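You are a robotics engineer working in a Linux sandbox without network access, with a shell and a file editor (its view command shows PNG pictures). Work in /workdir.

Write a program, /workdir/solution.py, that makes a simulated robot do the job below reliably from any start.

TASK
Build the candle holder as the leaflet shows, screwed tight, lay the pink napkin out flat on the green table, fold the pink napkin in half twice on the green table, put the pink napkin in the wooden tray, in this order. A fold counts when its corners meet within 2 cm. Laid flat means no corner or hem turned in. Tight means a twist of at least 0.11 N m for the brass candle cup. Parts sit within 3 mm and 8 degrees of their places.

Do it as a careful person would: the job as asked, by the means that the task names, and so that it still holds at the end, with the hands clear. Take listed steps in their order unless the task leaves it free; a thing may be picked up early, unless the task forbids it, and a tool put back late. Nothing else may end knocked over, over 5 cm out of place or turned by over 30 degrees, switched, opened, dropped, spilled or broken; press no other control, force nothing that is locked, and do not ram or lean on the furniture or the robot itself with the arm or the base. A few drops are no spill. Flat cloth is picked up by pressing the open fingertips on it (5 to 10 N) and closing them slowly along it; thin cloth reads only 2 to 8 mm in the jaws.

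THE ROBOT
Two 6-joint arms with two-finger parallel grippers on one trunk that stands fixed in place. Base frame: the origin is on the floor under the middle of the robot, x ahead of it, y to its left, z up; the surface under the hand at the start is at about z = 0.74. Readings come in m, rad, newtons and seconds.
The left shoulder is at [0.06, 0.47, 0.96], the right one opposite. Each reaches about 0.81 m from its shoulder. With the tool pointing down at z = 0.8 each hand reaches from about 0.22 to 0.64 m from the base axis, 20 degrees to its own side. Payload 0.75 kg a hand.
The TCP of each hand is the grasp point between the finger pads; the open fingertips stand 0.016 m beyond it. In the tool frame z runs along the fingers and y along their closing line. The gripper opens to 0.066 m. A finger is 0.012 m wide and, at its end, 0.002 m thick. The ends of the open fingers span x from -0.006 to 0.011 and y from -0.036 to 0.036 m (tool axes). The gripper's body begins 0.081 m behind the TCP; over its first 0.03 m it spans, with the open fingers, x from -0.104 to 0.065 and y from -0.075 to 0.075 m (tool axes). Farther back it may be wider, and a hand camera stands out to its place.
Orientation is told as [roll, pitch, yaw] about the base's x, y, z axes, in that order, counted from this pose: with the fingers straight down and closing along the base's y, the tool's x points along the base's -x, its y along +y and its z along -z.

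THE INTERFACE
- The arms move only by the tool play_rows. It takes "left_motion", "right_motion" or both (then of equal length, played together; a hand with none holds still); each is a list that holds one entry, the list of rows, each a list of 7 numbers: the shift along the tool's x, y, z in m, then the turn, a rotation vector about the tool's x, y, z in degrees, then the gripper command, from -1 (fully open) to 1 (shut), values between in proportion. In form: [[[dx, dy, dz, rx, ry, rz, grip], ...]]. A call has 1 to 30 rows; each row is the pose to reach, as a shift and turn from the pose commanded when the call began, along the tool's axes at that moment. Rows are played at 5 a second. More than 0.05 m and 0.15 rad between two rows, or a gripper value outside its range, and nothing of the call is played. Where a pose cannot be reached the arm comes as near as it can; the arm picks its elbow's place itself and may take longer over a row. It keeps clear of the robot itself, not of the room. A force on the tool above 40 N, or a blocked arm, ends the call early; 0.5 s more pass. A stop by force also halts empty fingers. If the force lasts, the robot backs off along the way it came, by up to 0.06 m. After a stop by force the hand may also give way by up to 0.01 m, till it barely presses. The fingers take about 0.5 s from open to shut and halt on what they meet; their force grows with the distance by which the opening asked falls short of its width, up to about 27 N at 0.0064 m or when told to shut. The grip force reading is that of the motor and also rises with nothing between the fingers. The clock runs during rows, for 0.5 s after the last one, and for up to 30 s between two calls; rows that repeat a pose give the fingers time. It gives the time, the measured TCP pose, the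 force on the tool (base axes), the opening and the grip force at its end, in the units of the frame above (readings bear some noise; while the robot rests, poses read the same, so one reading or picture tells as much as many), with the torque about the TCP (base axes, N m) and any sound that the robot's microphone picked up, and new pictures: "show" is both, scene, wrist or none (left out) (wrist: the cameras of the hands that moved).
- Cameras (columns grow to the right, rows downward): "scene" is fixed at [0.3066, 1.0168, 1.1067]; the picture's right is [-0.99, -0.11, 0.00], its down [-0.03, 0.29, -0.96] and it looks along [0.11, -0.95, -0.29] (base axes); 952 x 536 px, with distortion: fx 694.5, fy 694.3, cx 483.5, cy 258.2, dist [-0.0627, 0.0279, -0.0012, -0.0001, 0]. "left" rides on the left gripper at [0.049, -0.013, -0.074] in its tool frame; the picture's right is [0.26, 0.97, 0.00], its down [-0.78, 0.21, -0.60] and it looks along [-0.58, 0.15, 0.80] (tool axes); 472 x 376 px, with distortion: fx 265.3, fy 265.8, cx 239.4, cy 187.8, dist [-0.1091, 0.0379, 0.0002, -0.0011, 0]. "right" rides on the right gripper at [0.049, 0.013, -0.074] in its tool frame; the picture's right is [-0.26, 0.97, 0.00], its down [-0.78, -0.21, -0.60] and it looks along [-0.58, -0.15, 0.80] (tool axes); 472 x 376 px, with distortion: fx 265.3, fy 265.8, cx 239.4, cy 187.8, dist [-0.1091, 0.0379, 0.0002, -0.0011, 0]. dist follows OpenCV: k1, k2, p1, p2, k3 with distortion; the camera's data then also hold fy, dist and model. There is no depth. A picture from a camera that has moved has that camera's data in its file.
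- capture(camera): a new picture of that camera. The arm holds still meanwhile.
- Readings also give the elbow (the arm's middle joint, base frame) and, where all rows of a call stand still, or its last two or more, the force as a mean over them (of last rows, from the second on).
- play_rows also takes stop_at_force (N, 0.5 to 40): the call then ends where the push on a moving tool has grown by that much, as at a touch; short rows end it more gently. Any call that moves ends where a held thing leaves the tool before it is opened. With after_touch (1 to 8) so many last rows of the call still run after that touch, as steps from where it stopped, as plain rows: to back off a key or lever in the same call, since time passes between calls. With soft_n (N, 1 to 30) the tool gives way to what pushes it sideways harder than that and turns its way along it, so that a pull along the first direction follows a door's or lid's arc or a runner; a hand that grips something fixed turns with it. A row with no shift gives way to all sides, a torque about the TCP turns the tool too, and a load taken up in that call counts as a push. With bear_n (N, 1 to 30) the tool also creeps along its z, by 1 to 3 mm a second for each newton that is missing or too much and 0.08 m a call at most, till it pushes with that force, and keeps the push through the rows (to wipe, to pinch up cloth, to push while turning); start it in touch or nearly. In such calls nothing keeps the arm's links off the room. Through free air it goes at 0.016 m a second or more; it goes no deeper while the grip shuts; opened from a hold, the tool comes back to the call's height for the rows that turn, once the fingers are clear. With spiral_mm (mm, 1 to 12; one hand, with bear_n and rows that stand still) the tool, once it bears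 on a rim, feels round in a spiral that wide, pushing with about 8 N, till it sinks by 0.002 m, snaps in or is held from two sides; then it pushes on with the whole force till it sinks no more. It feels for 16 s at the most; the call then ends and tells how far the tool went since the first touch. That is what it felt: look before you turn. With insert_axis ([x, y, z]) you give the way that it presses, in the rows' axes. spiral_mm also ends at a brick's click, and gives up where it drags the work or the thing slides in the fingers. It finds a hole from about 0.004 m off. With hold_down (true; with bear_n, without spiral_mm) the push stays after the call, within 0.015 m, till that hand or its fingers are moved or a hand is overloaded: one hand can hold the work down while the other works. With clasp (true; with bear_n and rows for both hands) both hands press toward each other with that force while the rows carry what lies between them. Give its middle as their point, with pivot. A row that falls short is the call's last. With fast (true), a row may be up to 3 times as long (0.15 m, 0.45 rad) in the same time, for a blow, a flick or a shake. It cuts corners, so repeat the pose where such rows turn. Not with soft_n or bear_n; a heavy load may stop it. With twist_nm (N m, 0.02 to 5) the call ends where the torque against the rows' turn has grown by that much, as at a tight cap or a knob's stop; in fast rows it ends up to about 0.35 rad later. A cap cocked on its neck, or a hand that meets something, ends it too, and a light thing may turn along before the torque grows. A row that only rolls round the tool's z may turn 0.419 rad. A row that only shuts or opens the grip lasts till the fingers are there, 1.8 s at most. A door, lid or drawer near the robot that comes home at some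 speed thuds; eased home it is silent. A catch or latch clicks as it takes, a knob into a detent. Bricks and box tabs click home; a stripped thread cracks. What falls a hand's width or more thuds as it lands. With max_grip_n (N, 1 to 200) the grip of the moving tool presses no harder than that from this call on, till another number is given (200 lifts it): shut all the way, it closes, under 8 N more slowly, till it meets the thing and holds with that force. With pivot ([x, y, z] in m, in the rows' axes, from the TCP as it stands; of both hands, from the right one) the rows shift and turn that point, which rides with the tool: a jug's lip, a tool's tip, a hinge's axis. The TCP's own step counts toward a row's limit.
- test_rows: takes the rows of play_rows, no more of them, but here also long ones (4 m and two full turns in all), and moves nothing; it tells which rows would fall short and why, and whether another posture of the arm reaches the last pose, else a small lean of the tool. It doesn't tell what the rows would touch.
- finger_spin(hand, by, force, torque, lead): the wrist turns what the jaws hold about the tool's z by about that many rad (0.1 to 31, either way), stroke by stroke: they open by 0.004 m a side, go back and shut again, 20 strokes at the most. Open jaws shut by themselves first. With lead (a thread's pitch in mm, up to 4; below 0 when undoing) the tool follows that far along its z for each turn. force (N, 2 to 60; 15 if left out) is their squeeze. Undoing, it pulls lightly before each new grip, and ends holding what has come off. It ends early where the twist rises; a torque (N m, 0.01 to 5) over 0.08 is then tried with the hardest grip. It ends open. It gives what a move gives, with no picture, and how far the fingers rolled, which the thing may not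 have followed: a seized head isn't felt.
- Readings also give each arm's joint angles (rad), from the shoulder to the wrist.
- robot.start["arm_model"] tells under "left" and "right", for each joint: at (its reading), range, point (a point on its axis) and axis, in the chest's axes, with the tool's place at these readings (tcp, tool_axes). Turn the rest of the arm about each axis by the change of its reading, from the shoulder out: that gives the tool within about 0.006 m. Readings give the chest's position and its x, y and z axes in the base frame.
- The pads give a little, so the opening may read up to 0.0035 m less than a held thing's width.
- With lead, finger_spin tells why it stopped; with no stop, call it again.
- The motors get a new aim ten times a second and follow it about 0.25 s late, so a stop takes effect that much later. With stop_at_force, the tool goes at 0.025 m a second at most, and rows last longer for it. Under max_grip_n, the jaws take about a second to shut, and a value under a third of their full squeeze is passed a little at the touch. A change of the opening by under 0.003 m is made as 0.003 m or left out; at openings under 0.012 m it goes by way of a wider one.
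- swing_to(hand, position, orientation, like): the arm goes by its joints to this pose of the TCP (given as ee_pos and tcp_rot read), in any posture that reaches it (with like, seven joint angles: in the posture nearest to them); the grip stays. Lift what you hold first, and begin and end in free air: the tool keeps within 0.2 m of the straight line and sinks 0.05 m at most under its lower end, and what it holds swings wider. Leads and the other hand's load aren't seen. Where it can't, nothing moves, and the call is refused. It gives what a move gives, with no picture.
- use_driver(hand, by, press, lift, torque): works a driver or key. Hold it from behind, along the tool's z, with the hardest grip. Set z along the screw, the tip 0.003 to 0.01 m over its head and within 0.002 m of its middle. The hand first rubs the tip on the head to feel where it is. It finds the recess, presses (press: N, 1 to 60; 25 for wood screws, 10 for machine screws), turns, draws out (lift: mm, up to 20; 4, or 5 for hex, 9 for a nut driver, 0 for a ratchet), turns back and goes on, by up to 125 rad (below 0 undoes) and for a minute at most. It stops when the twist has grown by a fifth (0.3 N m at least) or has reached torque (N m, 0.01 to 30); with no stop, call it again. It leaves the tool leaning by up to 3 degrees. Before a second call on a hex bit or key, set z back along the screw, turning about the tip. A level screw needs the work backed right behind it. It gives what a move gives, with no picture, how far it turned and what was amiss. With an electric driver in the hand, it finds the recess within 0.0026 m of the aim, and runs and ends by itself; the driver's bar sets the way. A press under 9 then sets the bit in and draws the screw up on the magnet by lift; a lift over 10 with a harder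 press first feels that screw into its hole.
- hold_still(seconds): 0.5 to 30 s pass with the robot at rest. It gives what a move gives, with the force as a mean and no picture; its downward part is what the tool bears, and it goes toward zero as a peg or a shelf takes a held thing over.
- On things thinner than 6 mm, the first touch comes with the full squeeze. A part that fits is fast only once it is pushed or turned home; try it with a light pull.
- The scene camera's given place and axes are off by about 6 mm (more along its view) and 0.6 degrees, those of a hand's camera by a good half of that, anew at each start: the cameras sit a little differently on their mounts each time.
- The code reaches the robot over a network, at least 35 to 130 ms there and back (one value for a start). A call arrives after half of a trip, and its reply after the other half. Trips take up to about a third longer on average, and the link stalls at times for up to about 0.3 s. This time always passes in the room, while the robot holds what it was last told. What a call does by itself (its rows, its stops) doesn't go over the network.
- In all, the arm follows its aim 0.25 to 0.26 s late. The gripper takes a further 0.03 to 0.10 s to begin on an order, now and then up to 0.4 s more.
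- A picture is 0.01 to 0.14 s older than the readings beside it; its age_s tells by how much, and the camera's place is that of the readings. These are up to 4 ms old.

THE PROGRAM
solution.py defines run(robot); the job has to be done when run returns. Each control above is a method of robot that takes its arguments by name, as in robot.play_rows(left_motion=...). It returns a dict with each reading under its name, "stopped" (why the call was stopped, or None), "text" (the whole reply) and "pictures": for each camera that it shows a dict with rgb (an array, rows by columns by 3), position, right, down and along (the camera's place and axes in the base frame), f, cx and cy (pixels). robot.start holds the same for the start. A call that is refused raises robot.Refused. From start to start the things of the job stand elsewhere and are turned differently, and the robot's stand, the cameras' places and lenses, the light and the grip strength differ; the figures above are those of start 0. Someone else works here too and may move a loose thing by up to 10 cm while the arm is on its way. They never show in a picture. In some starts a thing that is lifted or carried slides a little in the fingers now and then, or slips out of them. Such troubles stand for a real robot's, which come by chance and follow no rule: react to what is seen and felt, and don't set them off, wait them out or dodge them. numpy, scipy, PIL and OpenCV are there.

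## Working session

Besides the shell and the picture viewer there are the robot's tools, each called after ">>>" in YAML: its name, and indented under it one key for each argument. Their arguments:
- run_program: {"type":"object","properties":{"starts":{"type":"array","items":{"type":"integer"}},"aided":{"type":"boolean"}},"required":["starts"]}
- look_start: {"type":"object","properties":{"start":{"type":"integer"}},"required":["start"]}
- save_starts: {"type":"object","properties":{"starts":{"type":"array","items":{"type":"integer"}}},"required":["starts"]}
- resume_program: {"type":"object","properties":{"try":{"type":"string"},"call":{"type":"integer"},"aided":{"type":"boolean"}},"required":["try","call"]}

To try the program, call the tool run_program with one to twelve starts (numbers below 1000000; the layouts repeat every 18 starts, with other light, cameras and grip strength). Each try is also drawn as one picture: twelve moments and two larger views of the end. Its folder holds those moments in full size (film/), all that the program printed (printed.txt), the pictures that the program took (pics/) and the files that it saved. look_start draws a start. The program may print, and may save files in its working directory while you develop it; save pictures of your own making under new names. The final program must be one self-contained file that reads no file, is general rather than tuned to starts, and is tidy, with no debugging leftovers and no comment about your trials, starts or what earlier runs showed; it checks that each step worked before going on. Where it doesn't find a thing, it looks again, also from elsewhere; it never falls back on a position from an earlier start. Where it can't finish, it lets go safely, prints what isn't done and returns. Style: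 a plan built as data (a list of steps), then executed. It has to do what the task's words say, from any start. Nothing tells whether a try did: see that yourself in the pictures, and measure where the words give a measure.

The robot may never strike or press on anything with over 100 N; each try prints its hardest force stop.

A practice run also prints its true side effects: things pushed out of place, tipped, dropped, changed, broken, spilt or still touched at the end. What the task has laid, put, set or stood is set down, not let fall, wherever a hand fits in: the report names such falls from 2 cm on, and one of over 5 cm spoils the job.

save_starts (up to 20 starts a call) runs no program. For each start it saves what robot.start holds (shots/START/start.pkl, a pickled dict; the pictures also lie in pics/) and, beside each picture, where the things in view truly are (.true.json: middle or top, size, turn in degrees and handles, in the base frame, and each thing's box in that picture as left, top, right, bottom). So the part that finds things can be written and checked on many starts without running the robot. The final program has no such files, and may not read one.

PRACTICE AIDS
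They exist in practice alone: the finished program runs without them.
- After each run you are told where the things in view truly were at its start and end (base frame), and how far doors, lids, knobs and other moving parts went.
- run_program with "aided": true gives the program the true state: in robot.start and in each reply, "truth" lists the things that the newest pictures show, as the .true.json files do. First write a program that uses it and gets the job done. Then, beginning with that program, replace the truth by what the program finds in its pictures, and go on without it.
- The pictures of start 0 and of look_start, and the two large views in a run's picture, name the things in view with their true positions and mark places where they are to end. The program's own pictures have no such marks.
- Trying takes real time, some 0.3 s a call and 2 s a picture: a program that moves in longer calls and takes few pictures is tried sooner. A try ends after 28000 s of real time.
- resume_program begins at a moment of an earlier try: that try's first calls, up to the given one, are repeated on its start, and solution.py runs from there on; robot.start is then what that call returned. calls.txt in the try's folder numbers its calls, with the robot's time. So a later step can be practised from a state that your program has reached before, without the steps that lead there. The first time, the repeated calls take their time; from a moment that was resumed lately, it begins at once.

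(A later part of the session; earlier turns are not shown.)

```bash
cd /workdir; ls; ls runs; cat dev/c1.py; for s in 11 13 10; do echo == $s; cat runs/004_start$s/dev.txt; cat runs/004_start$s/printed.txt | tail -5; done
```

```text
__pycache__
dev
pics
runs
shots
solution.py
src
start0
v
002_start0
003_start15
003_start16
003_start2
003_start6
004_start10
004_start11
004_start13
def pinch(body,spots,gap=0.03,force=7):
    arms=list(spots)
    poses={a:a.leaning(at(xy,0.003),yaw) for a,(xy,yaw) in spots.items()}
    up=lambda p,h:(p[0]+UP*h,p[1])
    body.move({a:[up(p,0.09)] for a,p in poses.items()},grip=grip_for(gap))
    for a,p in poses.items():
        body.go(a,up(p,0.015)); body.settle({a:up(p,0.015)},0.002)
        body.view(a)
        body.go(a,up(p,-0.012),stop_at_force=5)
        say('touch',a.pos+TIP*a.rot[:,2])
        g=np.r_[[grip_for(gap)]*3,np.linspace(grip_for(gap),1,10),1,1]
        body.still([a],g,bear_n=force,insert_axis=(a.commanded.T@-UP).tolist())
        say('pinched',a.pos+TIP*a.rot[:,2],a.width)
        body.view(a)
def run(robot):
    robot=Recorder(robot); body=Body(robot); L,R=body.arms
    dev_cal(robot,body)
    body.view()
    t=robot.truth['pink napkin']; c=np.array(t['own_corners'])[:,:2]; m=np.array(t['centre'][:2]); say(t)
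    sp={}
    for a,k in ((L,3),(R,2)):
        d=unit(m-c[k]); sp[a]=(c[k]+0.022*d,heading(d))
        if abs(wrap(sp[a][1]-a.bearing(c[k])))>0.8: sp[a]=(sp[a][0],a.bearing(c[k]))
    pinch(body,sp)
    y0=m[1]
    def both(x,h,sep,lean=0.3): return {a:[(at((x,y0+a.side*sep/2),h),attitude(-0.8*a.side,lean))] for a in body.arms}
    def look():
        body.view(); say(robot.truth['pink napkin'], L.width,R.width)
    body.move({a:[(a.pos+UP*0.05,a.rot)] for a in body.arms},speed=0.1); look()
    body.move(both(0.42,0.2,0.22),speed=0.15); look()
    body.move(both(0.42,0.36,0.22,0.6),speed=0.15,rest=3); look()
    body.move(both(0.42,0.36,0.26,0.6),speed=0.15,rest=3); look()
    body.view(L); body.view(R)
    body.move(both(0.55,0.32,0.26,0.75),speed=0.15,rest=3); look()
    body.move(both(0.50,0.22,0.26,0.6),speed=0.15); look()
    body.move(both(0.30,0.03,0.26,0.3),speed=0.15); look()
    body.still(body.arms,[grip_for(0.03)]*3); 
    body.move({a:[(a.pos+UP*0.05,a.rot)] for a in body.arms},speed=0.1); look()
    body.move({a:[(at((0.36,y0+a.side*0.17),0.33),attitude(-0.5*a.side,0.1))] for a in body.arms},grip=-1,rest=2); body.view(L); body.view(R); look()
== 11
  [1] t=2.2 rt=2 play_rows  l:8 [0.2824, 0.2694, 1.0408] F[6.8, -4.4, 3.0] Tz-0.13 w0.0661 r:8 [0.2809, -0.2672, 1.0434] F[4.8, 6.6, 3.0] Tz-0.04 w0.0661 
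  [2] capture left
  [3] capture right
  [4] t=4.9 rt=7 play_rows  l:9 [0.2969, 0.4696, 1.0155] F[1.1, -2.7, 4.1] Tz0.11 w0.0661 r:9 [0.3558, -0.4213, 1.0101] F[-5.8, 0.5, -1.9] Tz-0.07 w0.0661 
  [5] capture left
  [6] capture right
  [7] t=7.4 rt=13 play_rows  l:8 [0.456, 0.4644, 0.9327] F[-8.4, 0.3, -1.4] Tz0.14 w0.0661 r:8 [0.4801, -0.3328, 0.9385] F[-9.5, -2.3, -0.8] Tz-0.12 w0.0661 
  [8] capture left
  [9] capture right
  [10] t=10.3 rt=19 play_rows  l:10 [0.4538, 0.2987, 0.9102] F[6.4, -2.4, 1.5] Tz-0.02 w0.0661 
  [11] capture left
  [12] t=13.3 rt=25 play_rows  l:11 [0.4191, 0.1034, 0.9079] F[-9.3, 11.8, -1.1] Tz-0.15 w0.0661 
  [13] capture left
  [14] t=16.5 rt=29 play_rows  l:12 [0.4022, -0.003, 0.9074] F[9.7, -14.0, -0.6] Tz0.11 w0.0661 
  [15] capture left
  [16] t=18.6 rt=33 play_rows  l:7 [0.3285, 0.1455, 0.9803] F[4.5, -7.1, -1.0] Tz0.08 w0.0661 
  [17] capture left
  [18] t=21.2 rt=37 play_rows  l:9 [0.3212, 0.3589, 1.0076] F[7.2, -2.8, 1.9] Tz-0.11 w0.0661 r:9 [0.3318, -0.1212, 0.9696] F[-5.3, -7.8, -2.3] Tz0.09 w0.0661 
  [19] capture left
  [20] capture right
  [21] t=23.3 rt=41 play_rows  r:6 [0.4001, -0.0041, 0.9173] F[-5.7, -9.8, -0.2] Tz0.04 w0.0661 
  [22] capture right
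  [23] t=25.2 rt=45 play_rows  r:6 [0.3973, 0.0556, 0.9404] F[-1.3, -1.7, 1.9] Tz-0.13 w0.0661 
  [24] capture right
  [25] t=28.2 rt=49 play_rows  r:11 [0.4012, -0.0999, 0.9138] F[3.1, 3.7, -2.5] Tz0.09 w0.0661 
  [26] capture right
  [27] t=30.8 rt=53 play_rows  l:9 [0.3012, 0.4194, 1.0119] F[5.7, -2.3, 2.0] Tz0.15 w0.0661 r:9 [0.3036, -0.418, 1.021] F[5.4, 1.8, 2.0] Tz-0.05 w0.0661 
cal 187 0.9138110072689511 [0.3217 0.376 ]
[-1.3304 -0.0005  0.2057  2.4456  1.5489  2.5763] [ 0.0006  0.0009  0.0068 -0.0028 -0.     -0.0003]
[ 0.3463 -0.283   0.2671 -0.0001 -0.0087  0.1683] [ 0.0026  0.002  -0.0008  0.     -0.0001  0.    ]
  [28] capture scene
{'name': 'pink napkin', 'centre': [0.395, 0.024, 0.756], 'corners': [[0.267, 0.035, 0.761], [0.392, -0.087, 0.741], [0.496, 0.056, 0.751], [0.309, 0.135, 0.741]], 'top_z': 0.796, 'own_corners': [[0.436, 0.031, 0.741], [0.473, -0.026, 0.748], [0.392, -0.087, 0.741], [0.309, 0.135, 0.741]], 'lies_open': 0.31}
  [29] t=40.4 rt=70 play_rows  l:11 [0.3215, 0.1242, 0.8439] F[-6.0, 12.9, 0.1] Tz0.11 w0.03 r:11 [0.397, -0.0785, 0.8444] F[-6.8, -10.4, 0.6] Tz-0.14 w0.03 
  [30] t=41.5 rt=71 play_rows  l:2 [0.3239, 0.1065, 0.7784] F[-4.5, 7.6, 3.1] Tz0.09 w0.03 
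  [31] t=42.3 rt=72 play_rows  l:1 [0.3237, 0.1077, 0.7751] F[-3.1, 5.6, 2.8] Tz-0.1 w0.03 
  [32] capture left
  [33] t=44.3 rt=77 play_rows {'stop_at_force': 5} l:1 [0.3226, 0.1078, 0.7568] F[-2.2, 3.9, -0.7] Tz0.0 w0.03 stopped in row 1 (left hand): the force on the tool changed by as much as was asked; the commanded pose now lies on the row's line, as far along as th
touch [0.3221 0.1161 0.7398]
  [34] t=50.9 rt=105 play_rows {'bear_n': 7, 'insert_axis': [0.05174809748986057, -0.03132675955001926, 0.9981687074549449]} l:15 [0.3241, 0.1026, 0.7567] F[-0.2, -0.8, 10.5] Tz0.06 w0.0 
pinched [0.324  0.1107 0.7396] 0.0
  [35] capture left
  [36] t=52.3 rt=112 play_rows  r:2 [0.4016, -0.0658, 0.7863] F[-4.3, -7.0, 8.4] Tz0.14 w0.03 
  [37] t=53.1 rt=116 play_rows  r:1 [0.4031, -0.0635, 0.7845] F[-5.6, -11.6, 16.6] Tz0.34 w0.03 
  [38] t=54.1 rt=120 play_rows  r:1 [0.4032, -0.0626, 0.784] F[-1.5, -8.3, 24.0] Tz0.51 w0.03 
  [39] t=54.9 rt=123 play_rows  r:1 [0.4019, -0.0629, 0.7844] F[-7.3, -16.3, 30.6] Tz0.45 w0.03 
  [40] t=56.0 rt=126 play_rows  r:1 [0.4031, -0.0619, 0.784] F[5.8, 6.3, 0.6] Tz0.05 w0.03 stopped in row 1 (right hand): the force on the tool passed its limit at 40 N (the readings are from after the stop) (hand on the other arm); the comm
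  [41] capture right
  [42] t=57.4 rt=134 play_rows {'stop_at_force': 5} r:1 [0.4034, -0.0608, 0.7835] F[0.4, 0.3, 1.1] Tz0.02 w0.03 stopped in row 1 (right hand): the force on the tool changed by as much as was asked (hand on the other arm); the commanded pose now lies on the row's
touch [ 0.4008 -0.0587  0.7689]
  [43] t=61.2 rt=148 play_rows {'bear_n': 7, 'insert_axis': [0.05362675450456764, 0.028762188151561462, 0.998146736574358]} r:15 [0.4056, -0.0577, 0.7821] F[-4.6, -6.0, 10.3] Tz0.15 w0.0 
pinched [ 0.4031 -0.0553  0.7675] 0.0
  [44] capture right
  [45] t=62.6 rt=153 play_rows  l:3 [0.3205, 0.1147, 0.7913] F[-0.7, 0.1, -9.5] Tz0.04 w0.0 r:3 [0.4026, -0.0624, 0.8131] F[0.7, 0.5, 0.0] Tz0.05 w0.0 
  [46] capture scene
{'name': 'pink napkin', 'centre': [0.393, 0.026, 0.754], 'corners': [[0.273, 0.013, 0.749], [0.389, -0.089, 0.741], [0.498, 0.042, 0.745], [0.317, 0.143, 0.741]], 'top_z': 0.787, 'own_corners': [[0.436, 0.031, 0.741], [0.472, -0.026, 0.748], [0.389, -0.089, 0.741], [0.317, 0.143, 0.741]], 'lies_open': 0.32} 0.0 0.0
  [47] t=65.0 rt=157 play_rows  l:7 [0.4232, 0.1203, 0.9467] F[4.1, -5.3, -2.5] Tz0.1 w0.0 r:7 [0.424, -0.0809, 0.9362] F[8.8, 10.0, 0.1] Tz0.05 w0.0 
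  [48] capture scene
{'name': 'pink napkin', 'centre': [0.393, 0.026, 0.754], 'corners': [[0.273, 0.013, 0.749], [0.389, -0.089, 0.741], [0.498, 0.042, 0.745], [0.317, 0.143, 0.741]], 'top_z': 0.787, 'own_corners': [[0.436, 0.031, 0.741], [0.472, -0.026, 0.748], [0.389, -0.089, 0.741], [0.317, 0.143, 0.741]], 'lies_open': 0.32} 0.0 0.0
  [49] t=67.6 rt=161 play_rows  l:9 [0.4244, 0.1253, 1.1032] F[-0.7, 0.9, -5.3] Tz-0.03 w0.0 r:9 [0.4264, -0.0846, 1.097] F[-0.2, -0.6, -4.9] Tz0.08 w0.0 
  [50] capture scene
{'name': 'pink napkin', 'centre': [0.393, 0.026, 0.754], 'corners': [[0.273, 0.013, 0.749], [0.389, -0.089, 0.741], [0.498, 0.042, 0.745], [0.317, 0.143, 0.741]], 'top_z': 0.787, 'own_corners': [[0.436, 0.031, 0.741], [0.472, -0.026, 0.748], [0.389, -0.089, 0.741], [0.317, 0.143, 0.741]], 'lies_open': 0.32} 0.0 0.0
  [51] t=69.2 rt=164 play_rows  l:4 [0.4221, 0.147, 1.1118] F[6.8, -7.0, 3.8] Tz0.08 w0.0 r:4 [0.4245, -0.1062, 1.1051] F[8.6, 8.8, 3.9] Tz-0.02 w0.0 
  [52] capture scene
{'name': 'pink napkin', 'centre': [0.393, 0.026, 0.754], 'corners': [[0.273, 0.013, 0.749], [0.389, -0.089, 0.741], [0.498, 0.042, 0.745], [0.317, 0.143, 0.741]], 'top_z': 0.787, 'own_corners': [[0.436, 0.031, 0.741], [0.472, -0.026, 0.748], [0.389, -0.089, 0.741], [0.317, 0.143, 0.741]], 'lies_open': 0.32} 0.0 0.0
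  [53] capture left
  [54] capture right
  [55] t=71.8 rt=169 play_rows  l:8 [0.5457, 0.154, 1.0641] F[-10.9, 4.8, -3.3] Tz0.03 w0.0 r:8 [0.5488, -0.1122, 1.0611] F[-9.8, -4.8, -2.3] Tz-0.02 w0.0 
  [56] capture scene
{'name': 'pink napkin', 'centre': [0.393, 0.026, 0.754], 'corners': [[0.273, 0.013, 0.749], [0.389, -0.089, 0.741], [0.498, 0.042, 0.745], [0.317, 0.143, 0.741]], 'top_z': 0.787, 'own_corners': [[0.436, 0.031, 0.741], [0.472, -0.026, 0.748], [0.389, -0.089, 0.741], [0.317, 0.143, 0.741]], 'lies_open': 0.32} 0.0 0.0
  [57] t=73.4 rt=172 play_rows  l:4 [0.5055, 0.1456, 0.9716] F[1.6, -0.3, 3.4] Tz-0.1 w0.0 r:4 [0.5067, -0.1109, 0.964] F[3.2, 1.0, 1.9] Tz0.07 w0.0 
  [58] capture scene
{'name': 'pink napkin', 'centre': [0.393, 0.026, 0.754], 'corners': [[0.273, 0.013, 0.749], [0.389, -0.089, 0.741], [0.498, 0.042, 0.745], [0.317, 0.143, 0.741]], 'top_z': 0.787, 'own_corners': [[0.436, 0.031, 0.741], [0.472, -0.026, 0.748], [0.389, -0.089, 0.741], [0.317, 0.143, 0.741]], 'lies_open': 0.32} 0.0 0.0
  [59] t=76.2 rt=177 play_rows  l:10 [0.2983, 0.1326, 0.7766] F[3.3, -1.7, 3.6] Tz-0.05 w0.0 r:10 [0.3023, -0.1075, 0.7762] F[2.1, 0.8, 3.8] Tz-0.01 w0.0 
  [60] capture scene
{'name': 'pink napkin', 'centre': [0.393, 0.026, 0.754], 'corners': [[0.273, 0.013, 0.749], [0.389, -0.089, 0.741], [0.498, 0.042, 0.745], [0.317, 0.143, 0.741]], 'top_z': 0.787, 'own_corners': [[0.436, 0.031, 0.741], [0.472, -0.026, 0.748], [0.389, -0.089, 0.741], [0.317, 0.143, 0.741]], 'lies_open': 0.32} 0.0 0.0
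  [61] t=77.8 rt=180 play_rows  l:3 [0.2977, 0.1336, 0.7748] F[1.8, -1.4, 2.4] Tz-0.09 w0.03 r:3 [0.3018, -0.1081, 0.7748] F[1.8, 0.4, 3.5] Tz0.02 w0.03 
  [62] t=79.0 rt=181 play_rows  l:3 [0.2951, 0.1411, 0.8143] F[0.2, 0.1, -6.0] Tz-0.05 w0.03 r:3 [0.2981, -0.1143, 0.813] F[-0.4, 0.0, -5.5] Tz-0.02 w0.03 
  [63] capture scene
{'name': 'pink napkin', 'centre': [0.393, 0.026, 0.754], 'corners': [[0.273, 0.013, 0.749], [0.389, -0.089, 0.741], [0.498, 0.042, 0.745], [0.317, 0.143, 0.741]], 'top_z': 0.787, 'own_corners': [[0.436, 0.031, 0.741], [0.472, -0.026, 0.748], [0.389, -0.089, 0.741], [0.317, 0.143, 0.741]], 'lies_open': 0.32} 0.03 0.03
  [64] t=81.6 rt=185 play_rows  l:9 [0.36, 0.1862, 1.0775] F[-6.2, 6.9, -5.9] Tz-0.04 w0.0661 r:9 [0.3639, -0.136, 1.076] F[-7.9, -7.4, -5.1] Tz0.05 w0.0661 
  [65] capture left
  [66] capture right
  [67] capture scene
{'name': 'pink napkin', 'centre': [0.393, 0.026, 0.754], 'corners': [[0.273, 0.013, 0.749], [0.389, -0.089, 0.741], [0.498, 0.042, 0.745], [0.317, 0.143, 0.741]], 'top_z': 0.787, 'own_corners': [[0.436, 0.031, 0.741], [0.472, -0.026, 0.748], [0.389, -0.089, 0.741], [0.317, 0.143, 0.741]], 'lies_open': 0.32} 0.0661 0.0661
== 13
  [1] t=2.4 rt=3 play_rows  l:9 [0.2798, 0.2721, 1.036] F[1.4, 1.0, -3.5] Tz-0.09 w0.066 r:9 [0.2789, -0.2684, 1.045] F[5.3, 6.0, 1.8] Tz-0.09 w0.066 
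  [2] capture left
  [3] capture right
  [4] t=5.0 rt=7 play_rows  l:9 [0.3021, 0.4659, 1.018] F[3.7, -1.6, 3.2] Tz0.07 w0.066 r:9 [0.3563, -0.4216, 1.0105] F[-6.4, -0.4, -2.8] Tz-0.11 w0.066 
  [5] capture left
  [6] capture right
  [7] t=7.5 rt=14 play_rows  l:8 [0.4542, 0.465, 0.935] F[-10.0, 1.0, -0.3] Tz0.08 w0.066 r:8 [0.4788, -0.3321, 0.938] F[-8.9, -2.9, -1.0] Tz-0.13 w0.066 
  [8] capture left
  [9] capture right
  [10] t=10.3 rt=19 play_rows  l:10 [0.4549, 0.2991, 0.9118] F[3.5, -0.6, 2.9] Tz-0.05 w0.066 
  [11] capture left
  [12] t=13.2 rt=24 play_rows  l:11 [0.4193, 0.103, 0.9049] F[-8.5, 9.2, -1.7] Tz-0.12 w0.066 
  [13] capture left
  [14] t=16.3 rt=28 play_rows  l:12 [0.4026, -0.0008, 0.9079] F[8.1, -13.5, 0.3] Tz0.15 w0.066 
  [15] capture left
  [16] t=18.4 rt=32 play_rows  l:7 [0.329, 0.1457, 0.982] F[5.9, -10.0, 0.8] Tz0.09 w0.066 
  [17] capture left
  [18] t=21.0 rt=36 play_rows  l:9 [0.3212, 0.3569, 1.0061] F[6.8, -4.3, 1.3] Tz-0.08 w0.066 r:9 [0.332, -0.1213, 0.9719] F[-5.7, -7.6, -2.2] Tz0.12 w0.066 
  [19] capture left
  [20] capture right
  [21] t=23.0 rt=40 play_rows  r:6 [0.4001, -0.0005, 0.9144] F[-6.8, -10.4, -0.5] Tz0.04 w0.066 
  [22] capture right
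  [23] t=24.9 rt=44 play_rows  r:6 [0.3976, 0.0503, 0.9394] F[-7.3, -10.8, -0.2] Tz-0.12 w0.066 
  [24] capture right
  [25] t=27.8 rt=48 play_rows  r:11 [0.4018, -0.1005, 0.9143] F[-1.3, -2.5, -4.9] Tz0.15 w0.066 
  [26] capture right
  [27] t=30.4 rt=52 play_rows  l:9 [0.2991, 0.4211, 1.0119] F[7.4, -3.0, 1.9] Tz0.12 w0.066 r:9 [0.3042, -0.4169, 1.0231] F[6.3, 2.3, 3.1] Tz-0.09 w0.066 
cal 280 0.9528517110266159 [0.3148 0.4002]
[-0.4809 -0.3276 -0.1731  1.7194  0.2143 -1.3482] [ 0.0005  0.0045 -0.0007  0.001  -0.0058  0.0002]
[ 0.1541 -0.4436  0.3906 -1.3257  0.1514 -1.725 ] [-0.0034  0.0015 -0.004   0.0017 -0.0014 -0.0002]
  [28] capture scene
{'name': 'pink napkin', 'centre': [0.385, 0.081, 0.755], 'corners': [[0.273, -0.006, 0.759], [0.415, -0.065, 0.741], [0.467, 0.15, 0.759], [0.269, 0.148, 0.741]], 'top_z': 0.794, 'own_corners': [[0.416, 0.125, 0.741], [0.468, 0.048, 0.741], [0.415, -0.065, 0.741], [0.269, 0.148, 0.741]], 'lies_open': 0.36}
  [29] t=39.7 rt=69 play_rows  l:11 [0.2869, 0.1475, 0.844] F[-4.1, 6.5, -0.1] Tz-0.02 w0.03 r:11 [0.4053, -0.0438, 0.8425] F[-9.1, -10.5, 0.9] Tz-0.06 w0.03 
  [30] t=40.7 rt=70 play_rows  l:2 [0.292, 0.1366, 0.7742] F[0.4, 1.3, 3.1] Tz-0.11 w0.03 
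  [31] t=41.6 rt=71 play_rows  l:1 [0.2887, 0.1366, 0.7702] F[2.5, -1.0, 2.6] Tz-0.09 w0.03 
  [32] t=42.4 rt=72 play_rows  l:1 [0.2875, 0.1381, 0.7698] F[2.3, -1.2, 1.5] Tz-0.1 w0.03 
  [33] capture left
  [34] t=44.1 rt=77 play_rows {'stop_at_force': 5} l:1 [0.2871, 0.1382, 0.7553] F[0.2, -0.2, 0.8] Tz0.02 w0.03 stopped in row 1 (left hand): the force on the tool changed by as much as was asked; the commanded pose now lies on the row's line, as far along as th
touch [0.2876 0.1365 0.7422]
  [35] t=48.0 rt=89 play_rows {'bear_n': 7, 'insert_axis': [0.008390120705956731, -0.01426416253647153, 0.9998630603946084]} l:15 [0.2878, 0.1347, 0.7558] F[-2.3, 2.5, 1.9] Tz0.07 w0.0063 stopped in row 11 (left hand): the held thing left the tool; the commanded pose is now the measured one
pinched [0.2885 0.1329 0.7427] 0.0063
  [36] capture left
  [37] t=49.1 rt=94 play_rows  r:2 [0.4094, -0.0398, 0.7794] F[0.9, 0.8, 2.4] Tz-0.07 w0.03 
  [38] t=49.9 rt=96 play_rows  r:1 [0.4068, -0.041, 0.7694] F[-5.3, -6.6, 2.2] Tz-0.09 w0.03 
  [39] t=50.7 rt=99 play_rows  r:1 [0.4078, -0.0412, 0.769] F[-9.7, -10.6, 2.4] Tz-0.18 w0.03 
  [40] t=51.5 rt=102 play_rows  r:1 [0.4103, -0.0409, 0.7694] F[-0.2, -1.1, 1.4] Tz-0.11 w0.03 
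  [41] t=52.3 rt=104 play_rows  r:1 [0.41, -0.0415, 0.7692] F[0.9, 2.0, -0.7] Tz-0.09 w0.03 
  [42] capture right
  [43] t=53.7 rt=110 play_rows {'stop_at_force': 5} r:1 [0.4097, -0.0422, 0.7643] F[1.7, 2.2, -2.1] Tz-0.04 w0.03 stopped in row 1 (right hand): the force on the tool changed by as much as was asked; the commanded pose now lies on the row's line, as far along as t
touch [ 0.411  -0.045   0.7507]
  [44] t=57.8 rt=125 play_rows {'bear_n': 7, 'insert_axis': [0.02190117311583064, -0.01977473619045463, 0.9995645544059417]} r:15 [0.4133, -0.0372, 0.7555] F[-2.4, -1.9, 10.4] Tz-0.02 w0.0 
pinched [ 0.4148 -0.0396  0.7419] 0.0
  [45] capture right
  [46] t=59.1 rt=130 play_rows  l:3 [0.2855, 0.1389, 0.7982] F[1.4, -0.6, -4.8] Tz-0.02 w0.0 r:3 [0.4068, -0.0443, 0.7792] F[-0.2, 1.0, -5.4] Tz0.0 w0.0 
  [47] capture scene
{'name': 'pink napkin', 'centre': [0.384, 0.081, 0.754], 'corners': [[0.271, -0.005, 0.753], [0.413, -0.065, 0.741], [0.467, 0.15, 0.76], [0.265, 0.15, 0.741]], 'top_z': 0.793, 'own_corners': [[0.416, 0.125, 0.741], [0.468, 0.048, 0.741], [0.413, -0.065, 0.741], [0.265, 0.15, 0.741]], 'lies_open': 0.37} 0.0 0.0
  [48] t=61.2 rt=135 play_rows  l:7 [0.416, 0.1918, 0.9336] F[-1.1, 0.8, -5.1] Tz0.09 w0.0 r:7 [0.4256, -0.0244, 0.9373] F[1.7, 1.8, -4.5] Tz0.11 w0.0 
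  [49] capture scene
{'name': 'pink napkin', 'centre': [0.384, 0.081, 0.754], 'corners': [[0.271, -0.005, 0.753], [0.413, -0.065, 0.741], [0.467, 0.15, 0.76], [0.265, 0.15, 0.741]], 'top_z': 0.793, 'own_corners': [[0.416, 0.125, 0.741], [0.468, 0.048, 0.741], [0.413, -0.065, 0.741], [0.265, 0.15, 0.741]], 'lies_open': 0.37} 0.0 0.0
  [50] t=63.7 rt=139 play_rows  l:9 [0.4219, 0.1902, 1.0969] F[-2.2, -1.2, -5.1] Tz-0.05 w0.0 r:9 [0.4226, -0.0194, 1.0988] F[1.3, 0.0, -5.4] Tz0.09 w0.0 
  [51] capture scene
{'name': 'pink napkin', 'centre': [0.384, 0.081, 0.754], 'corners': [[0.271, -0.005, 0.753], [0.413, -0.065, 0.741], [0.467, 0.15, 0.76], [0.265, 0.15, 0.741]], 'top_z': 0.793, 'own_corners': [[0.416, 0.125, 0.741], [0.468, 0.048, 0.741], [0.413, -0.065, 0.741], [0.265, 0.15, 0.741]], 'lies_open': 0.37} 0.0 0.0
  [52] t=65.3 rt=142 play_rows  l:4 [0.424, 0.2099, 1.1018] F[6.0, -4.9, 1.6] Tz0.14 w0.0 r:4 [0.4193, -0.0426, 1.1055] F[8.0, 10.9, 5.4] Tz-0.12 w0.0 
  [53] capture scene
{'name': 'pink napkin', 'centre': [0.384, 0.081, 0.754], 'corners': [[0.271, -0.005, 0.753], [0.413, -0.065, 0.741], [0.467, 0.15, 0.76], [0.265, 0.15, 0.741]], 'top_z': 0.793, 'own_corners': [[0.416, 0.125, 0.741], [0.468, 0.048, 0.741], [0.413, -0.065, 0.741], [0.265, 0.15, 0.741]], 'lies_open': 0.37} 0.0 0.0
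  [54] capture left
  [55] capture right
  [56] t=67.9 rt=147 play_rows  l:8 [0.5453, 0.2122, 1.0539] F[-10.4, 3.1, -3.1] Tz0.05 w0.0 r:8 [0.5478, -0.0529, 1.0629] F[-12.1, -9.6, -4.2] Tz-0.08 w0.0 
  [57] capture scene
{'name': 'pink napkin', 'centre': [0.384, 0.081, 0.754], 'corners': [[0.271, -0.005, 0.753], [0.413, -0.065, 0.741], [0.467, 0.15, 0.76], [0.265, 0.15, 0.741]], 'top_z': 0.793, 'own_corners': [[0.416, 0.125, 0.741], [0.468, 0.048, 0.741], [0.413, -0.065, 0.741], [0.265, 0.15, 0.741]], 'lies_open': 0.37} 0.0 0.0
  [58] t=69.6 rt=150 play_rows  l:4 [0.506, 0.2113, 0.9635] F[3.2, -0.5, 3.1] Tz-0.1 w0.0 r:4 [0.5011, -0.0462, 0.9554] F[8.5, 6.4, 0.9] Tz0.08 w0.0 
  [59] capture scene
{'name': 'pink napkin', 'centre': [0.384, 0.081, 0.754], 'corners': [[0.271, -0.005, 0.753], [0.413, -0.065, 0.741], [0.467, 0.15, 0.76], [0.265, 0.15, 0.741]], 'top_z': 0.793, 'own_corners': [[0.416, 0.125, 0.741], [0.468, 0.048, 0.741], [0.413, -0.065, 0.741], [0.265, 0.15, 0.741]], 'lies_open': 0.37} 0.0 0.0
  [60] t=72.5 rt=154 play_rows  l:10 [0.3017, 0.2054, 0.7674] F[1.6, -1.8, 3.0] Tz-0.07 w0.0 r:10 [0.2989, -0.0457, 0.7851] F[1.1, 0.6, 3.8] Tz0.03 w0.0 
  [61] capture scene
{'name': 'pink napkin', 'centre': [0.384, 0.081, 0.754], 'corners': [[0.271, -0.005, 0.753], [0.413, -0.065, 0.741], [0.467, 0.15, 0.76], [0.265, 0.15, 0.741]], 'top_z': 0.793, 'own_corners': [[0.416, 0.125, 0.741], [0.468, 0.048, 0.741], [0.413, -0.065, 0.741], [0.265, 0.15, 0.741]], 'lies_open': 0.37} 0.0 0.0
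  [62] t=74.0 rt=158 play_rows  l:3 [0.3013, 0.2061, 0.7666] F[1.0, -0.5, 3.4] Tz-0.07 w0.03 r:3 [0.2982, -0.0459, 0.7844] F[0.0, -0.3, 3.0] Tz0.0 w0.03 
  [63] t=75.3 rt=159 play_rows  l:3 [0.296, 0.2112, 0.8092] F[0.9, -0.3, -5.3] Tz-0.01 w0.03 r:3 [0.2953, -0.0504, 0.8186] F[0.2, -0.2, -5.5] Tz-0.05 w0.03 
  [64] capture scene
{'name': 'pink napkin', 'centre': [0.384, 0.081, 0.754], 'corners': [[0.271, -0.005, 0.753], [0.413, -0.065, 0.741], [0.467, 0.15, 0.76], [0.265, 0.15, 0.741]], 'top_z': 0.793, 'own_corners': [[0.416, 0.125, 0.741], [0.468, 0.048, 0.741], [0.413, -0.065, 0.741], [0.265, 0.15, 0.741]], 'lies_open': 0.37} 0.03 0.03
  [65] t=77.8 rt=163 play_rows  l:9 [0.3614, 0.2547, 1.0676] F[-6.7, 4.7, -5.4] Tz-0.11 w0.066 r:9 [0.3631, -0.0808, 1.0765] F[-8.8, -11.5, -7.3] Tz0.06 w0.066 
  [66] capture left
  [67] capture right
  [68] capture scene
{'name': 'pink napkin', 'centre': [0.384, 0.081, 0.754], 'corners': [[0.271, -0.005, 0.753], [0.413, -0.065, 0.741], [0.467, 0.15, 0.76], [0.265, 0.15, 0.741]], 'top_z': 0.793, 'own_corners': [[0.416, 0.125, 0.741], [0.468, 0.048, 0.741], [0.413, -0.065, 0.741], [0.265, 0.15, 0.741]], 'lies_open': 0.37} 0.066 0.066
== 10
  [1] t=1.8 rt=2 play_rows  l:6 [0.2844, 0.27, 1.041] F[6.2, -5.0, 1.3] Tz-0.12 w0.0661 r:6 [0.2807, -0.2683, 1.0427] F[6.1, 7.1, 3.1] Tz-0.12 w0.0661 
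  [2] capture left
  [3] capture right
  [4] t=4.5 rt=7 play_rows  l:9 [0.2967, 0.4681, 1.0146] F[2.6, -1.7, 1.8] Tz0.12 w0.0661 r:9 [0.3543, -0.4215, 1.0095] F[-6.6, -0.4, -2.4] Tz-0.13 w0.0661 
  [5] capture left
  [6] capture right
  [7] t=7.0 rt=12 play_rows  l:8 [0.4559, 0.4627, 0.9359] F[-8.9, 0.9, -1.3] Tz0.11 w0.0661 r:8 [0.4801, -0.3329, 0.9387] F[-9.5, -3.8, 0.2] Tz-0.13 w0.0661 
  [8] capture left
  [9] capture right
  [10] t=9.9 rt=18 play_rows  l:10 [0.4533, 0.3005, 0.9104] F[4.4, -1.4, 0.6] Tz-0.06 w0.0661 
  [11] capture left
  [12] t=12.8 rt=22 play_rows  l:11 [0.4181, 0.1029, 0.9071] F[-8.1, 8.9, -1.8] Tz-0.1 w0.0661 
  [13] capture left
  [14] t=16.0 rt=27 play_rows  l:12 [0.4025, -0.002, 0.9068] F[7.4, -12.6, -2.1] Tz0.15 w0.0661 
  [15] capture left
  [16] t=18.2 rt=30 play_rows  l:7 [0.329, 0.146, 0.9795] F[5.7, -8.2, 0.1] Tz0.06 w0.0661 
  [17] capture left
  [18] t=20.7 rt=35 play_rows  l:9 [0.3208, 0.3587, 1.0073] F[6.9, -3.8, 1.3] Tz-0.05 w0.0661 r:9 [0.3306, -0.121, 0.9691] F[-6.3, -9.7, -3.7] Tz0.07 w0.0661 
  [19] capture left
  [20] capture right
  [21] t=22.8 rt=40 play_rows  r:6 [0.4026, -0.0012, 0.9159] F[-4.4, -9.1, 0.3] Tz0.02 w0.0661 
  [22] capture right
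  [23] t=24.8 rt=43 play_rows  r:6 [0.3978, 0.0506, 0.9391] F[-6.7, -9.6, 0.0] Tz-0.05 w0.0661 
  [24] capture right
  [25] t=27.8 rt=47 play_rows  r:11 [0.4001, -0.0984, 0.9139] F[0.6, 0.7, -4.2] Tz0.08 w0.0661 
  [26] capture right
  [27] t=30.3 rt=51 play_rows  l:9 [0.3018, 0.4203, 1.0121] F[5.2, -2.9, 1.2] Tz0.07 w0.0661 r:9 [0.3042, -0.4164, 1.0245] F[6.9, 2.1, 1.9] Tz-0.08 w0.0661 
cal 252 0.9359605911330049 [0.3263 0.3955]
[ 0.4802  0.2589 -0.1677 -1.0199 -0.0853  0.1888] [-0.0006  0.0014  0.0046  0.0026 -0.0052 -0.    ]
[ 0.8245  0.317  -0.1734 -2.5092 -0.1856  1.079 ] [-0.0022  0.0006  0.0026 -0.0049  0.0004  0.0001]
  [28] capture scene
{'name': 'pink napkin', 'centre': [0.468, -0.088, 0.756], 'corners': [[0.347, -0.145, 0.769], [0.458, -0.247, 0.741], [0.561, -0.044, 0.751], [0.38, -0.012, 0.741]], 'top_z': 0.8, 'own_corners': [[0.503, -0.055, 0.741], [0.55, -0.125, 0.741], [0.458, -0.247, 0.741], [0.368, -0.022, 0.741]], 'lies_open': 0.35}
  [29] t=39.6 rt=66 play_rows  l:13 [0.3827, -0.0264, 0.8427] F[-8.8, 13.2, 0.4] Tz0.07 w0.0299 r:13 [0.4508, -0.2313, 0.8484] F[-8.8, -5.4, 0.2] Tz-0.06 w0.0299 
  [30] t=40.6 rt=67 play_rows  l:2 [0.3869, -0.0353, 0.7808] F[0.3, -1.4, 2.5] Tz0.08 w0.0299 
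  [31] t=41.4 rt=68 play_rows  l:1 [0.3853, -0.033, 0.7737] F[2.2, -3.8, 2.4] Tz-0.1 w0.0299 
  [32] t=42.2 rt=71 play_rows  l:1 [0.384, -0.0304, 0.7725] F[-9.5, 13.0, 2.6] Tz-0.04 w0.0299 
  [33] t=43.0 rt=72 play_rows  l:1 [0.3867, -0.0315, 0.7746] F[-10.5, 14.8, 2.4] Tz-0.03 w0.0299 
  [34] capture left
  [35] t=45.0 rt=78 play_rows {'stop_at_force': 5} l:1 [0.3889, -0.0335, 0.7606] F[-4.2, 5.7, 1.0] Tz-0.01 w0.0299 stopped in row 1 (left hand): the force on the tool changed by as much as was asked; the commanded pose now lies on the row's line, as far along as th
touch [ 0.3887 -0.0354  0.7429]
  [36] t=53.6 rt=110 play_rows {'bear_n': 7, 'insert_axis': [0.09513164579939554, 0.02768046914527079, 0.9950797764980432]} l:15 [0.3923, -0.0399, 0.7606] F[-3.4, 6.3, 9.4] Tz0.0 w0.0035 
pinched [ 0.3923 -0.0423  0.743 ] 0.0035
  [37] capture left
  [38] t=54.8 rt=116 play_rows  r:2 [0.4608, -0.2252, 0.7829] F[0.1, -1.6, 3.1] Tz0.05 w0.0299 
  [39] t=55.6 rt=119 play_rows  r:1 [0.4591, -0.2264, 0.7744] F[-1.9, -2.0, 2.5] Tz-0.06 w0.0299 
  [40] t=56.9 rt=125 play_rows  r:1 [0.458, -0.2245, 0.7742] F[2.0, 1.1, 1.8] Tz-0.07 w0.0299 
  [41] t=57.7 rt=127 play_rows  r:1 [0.4578, -0.2247, 0.7741] F[0.0, 0.2, -0.4] Tz-0.09 w0.0299 
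  [42] t=58.6 rt=129 play_rows  r:1 [0.4558, -0.2243, 0.774] F[-1.1, 0.3, -0.2] Tz-0.03 w0.0299 
  [43] capture right
  [44] t=59.9 rt=137 play_rows {'stop_at_force': 5} r:1 [0.456, -0.2243, 0.7724] F[1.6, 1.3, -1.8] Tz-0.03 w0.0299 stopped in row 1 (right hand): the force on the tool changed by as much as was asked; the commanded pose now lies on the row's line, as far along as t
touch [ 0.4565 -0.2242  0.7544]
  [45] t=64.7 rt=154 play_rows {'bear_n': 7, 'insert_axis': [0.018292598698216662, -0.03268684065840023, 0.9992982293993314]} r:15 [0.4609, -0.2224, 0.7585] F[-3.8, -2.0, 11.6] Tz0.0 w0.0 
pinched [ 0.4614 -0.2218  0.7405] 0.0
  [46] capture right
  [47] t=66.1 rt=161 play_rows  l:3 [0.3893, -0.0353, 0.7964] F[0.7, -1.6, -5.6] Tz0.04 w0.0014 r:3 [0.4523, -0.2273, 0.7878] F[-0.6, -0.6, -5.3] Tz0.04 w0.0 
  [48] capture scene
{'name': 'pink napkin', 'centre': [0.467, -0.085, 0.758], 'corners': [[0.347, -0.116, 0.743], [0.452, -0.243, 0.741], [0.563, -0.057, 0.748], [0.496, 0.007, 0.741]], 'top_z': 0.802, 'own_corners': [[0.503, -0.055, 0.741], [0.55, -0.125, 0.741], [0.452, -0.243, 0.741], [0.363, -0.033, 0.759]], 'lies_open': 0.35} 0.0014 0.0
  [49] t=68.1 rt=170 play_rows  l:6 [0.421, 0.0187, 0.948] F[9.4, -12.6, 0.0] Tz0.09 w0.0014 r:6 [0.4292, -0.1973, 0.9474] F[10.5, 5.0, -0.1] Tz-0.06 w0.0 
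  [50] capture scene
{'name': 'pink napkin', 'centre': [0.457, -0.045, 0.806], 'corners': [[0.308, -0.055, 0.741], [0.431, -0.144, 0.748], [0.562, -0.046, 0.741], [0.414, 0.033, 0.917]], 'top_z': 0.952, 'own_corners': [[0.503, -0.04, 0.741], [0.55, -0.122, 0.744], [0.308, -0.055, 0.741], [0.4, 0.026, 0.913]], 'lies_open': 0.31} 0.0014 0.0
  [51] t=70.6 rt=179 play_rows  l:9 [0.4218, 0.0289, 1.0975] F[1.3, -0.5, -4.2] Tz0.06 w0.0014 r:9 [0.419, -0.1952, 1.0968] F[-0.2, 0.3, -4.9] Tz-0.04 w0.0 
  [52] capture scene
{'name': 'pink napkin', 'centre': [0.444, 0.018, 0.923], 'corners': [[0.39, -0.052, 0.826], [0.498, -0.033, 0.766], [0.494, 0.084, 0.804], [0.393, 0.099, 0.866]], 'top_z': 1.105, 'own_corners': [[0.406, 0.025, 0.863], [0.498, 0.003, 0.741], [0.425, 0.035, 0.824], [0.4, 0.026, 1.071]], 'lies_open': 0.17} 0.0014 0.0
  [53] t=72.2 rt=184 play_rows  l:4 [0.4184, 0.0407, 1.106] F[7.8, -11.5, 4.9] Tz0.14 w0.0014 r:4 [0.4209, -0.2164, 1.1111] F[7.7, 5.9, 3.8] Tz-0.08 w0.0 
  [54] capture scene
{'name': 'pink napkin', 'centre': [0.44, 0.028, 0.932], 'corners': [[0.394, -0.058, 0.835], [0.423, -0.067, 0.826], [0.497, 0.09, 0.805], [0.386, 0.1, 0.873]], 'top_z': 1.115, 'own_corners': [[0.411, 0.029, 0.873], [0.508, 0.026, 0.741], [0.43, 0.035, 0.833], [0.397, 0.037, 1.079]], 'lies_open': 0.16} 0.0014 0.0
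  [55] capture left
  [56] capture right
  [57] t=74.9 rt=195 play_rows  l:8 [0.55, 0.0474, 1.0688] F[-11.6, 8.1, -4.9] Tz0.08 w0.0014 r:8 [0.5428, -0.2224, 1.0603] F[-10.1, -2.0, -3.2] Tz-0.01 w0.0 
  [58] capture scene
{'name': 'pink napkin', 'centre': [0.57, 0.036, 0.898], 'corners': [[0.515, -0.035, 0.802], [0.591, -0.023, 0.756], [0.619, 0.11, 0.78], [0.516, 0.107, 0.838]], 'top_z': 1.079, 'own_corners': [[0.539, 0.037, 0.836], [0.582, 0.046, 0.741], [0.558, 0.044, 0.799], [0.531, 0.039, 1.038]], 'lies_open': 0.15} 0.0014 0.0
  [59] t=76.6 rt=202 play_rows  l:4 [0.5055, 0.0431, 0.9554] F[8.5, -7.6, 0.3] Tz-0.01 w0.0014 r:4 [0.5052, -0.221, 0.971] F[2.2, -0.3, 3.2] Tz0.1 w0.0 
  [60] capture scene
{'name': 'pink napkin', 'centre': [0.562, 0.04, 0.808], 'corners': [[0.54, 0.096, 0.741], [0.501, -0.012, 0.745], [0.61, -0.026, 0.748], [0.643, 0.1, 0.741]], 'top_z': 0.964, 'own_corners': [[0.523, 0.049, 0.741], [0.582, 0.046, 0.74], [0.537, 0.037, 0.742], [0.484, 0.036, 0.923]], 'lies_open': 0.17} 0.0014 0.0
  [61] t=79.3 rt=214 play_rows  l:10 [0.3056, 0.0399, 0.7833] F[1.3, -2.2, 2.6] Tz-0.03 w0.0014 r:10 [0.3005, -0.2198, 0.7769] F[2.7, 0.8, 4.3] Tz0.05 w0.0 
  [62] capture scene
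{'name': 'pink napkin', 'centre': [0.475, 0.034, 0.76], 'corners': [[0.287, 0.041, 0.742], [0.583, -0.03, 0.741], [0.61, 0.09, 0.751], [0.294, 0.05, 0.753]], 'top_z': 0.803, 'own_corners': [[0.535, 0.048, 0.741], [0.567, 0.047, 0.741], [0.505, 0.024, 0.741], [0.287, 0.041, 0.742]], 'lies_open': 0.31} 0.0014 0.0
  [63] t=81.4 rt=221 play_rows  l:3 [0.3054, 0.0402, 0.7823] F[1.3, -1.6, 3.4] Tz-0.07 w0.0304 r:3 [0.3004, -0.2201, 0.7762] F[0.5, -1.8, 1.5] Tz0.06 w0.0299 
  [64] t=82.6 rt=223 play_rows  l:3 [0.3022, 0.048, 0.8178] F[0.3, 0.6, -5.4] Tz0.05 w0.0304 r:3 [0.2934, -0.2257, 0.816] F[-0.6, -0.3, -6.1] Tz-0.01 w0.0299 
  [65] capture scene
{'name': 'pink napkin', 'centre': [0.476, 0.033, 0.758], 'corners': [[0.289, 0.021, 0.725], [0.583, -0.03, 0.741], [0.613, 0.089, 0.749], [0.293, 0.033, 0.734]], 'top_z': 0.801, 'own_corners': [[0.536, 0.048, 0.74], [0.567, 0.047, 0.741], [0.505, 0.024, 0.741], [0.289, 0.021, 0.725]], 'lies_open': 0.32} 0.0304 0.0299
  [66] t=85.2 rt=228 play_rows  l:9 [0.3554, 0.0829, 1.081] F[-7.6, 9.5, -6.5] Tz-0.12 w0.0661 r:9 [0.3619, -0.2495, 1.0744] F[-7.2, -4.3, -5.7] Tz0.04 w0.0661 
  [67] capture left
  [68] capture right
  [69] capture scene
{'name': 'pink napkin', 'centre': [0.476, 0.033, 0.758], 'corners': [[0.289, 0.021, 0.725], [0.583, -0.03, 0.741], [0.613, 0.089, 0.749], [0.293, 0.033, 0.734]], 'top_z': 0.801, 'own_corners': [[0.536, 0.048, 0.74], [0.567, 0.047, 0.741], [0.505, 0.024, 0.741], [0.289, 0.021, 0.725]], 'lies_open': 0.32} 0.0661 0.0661
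```

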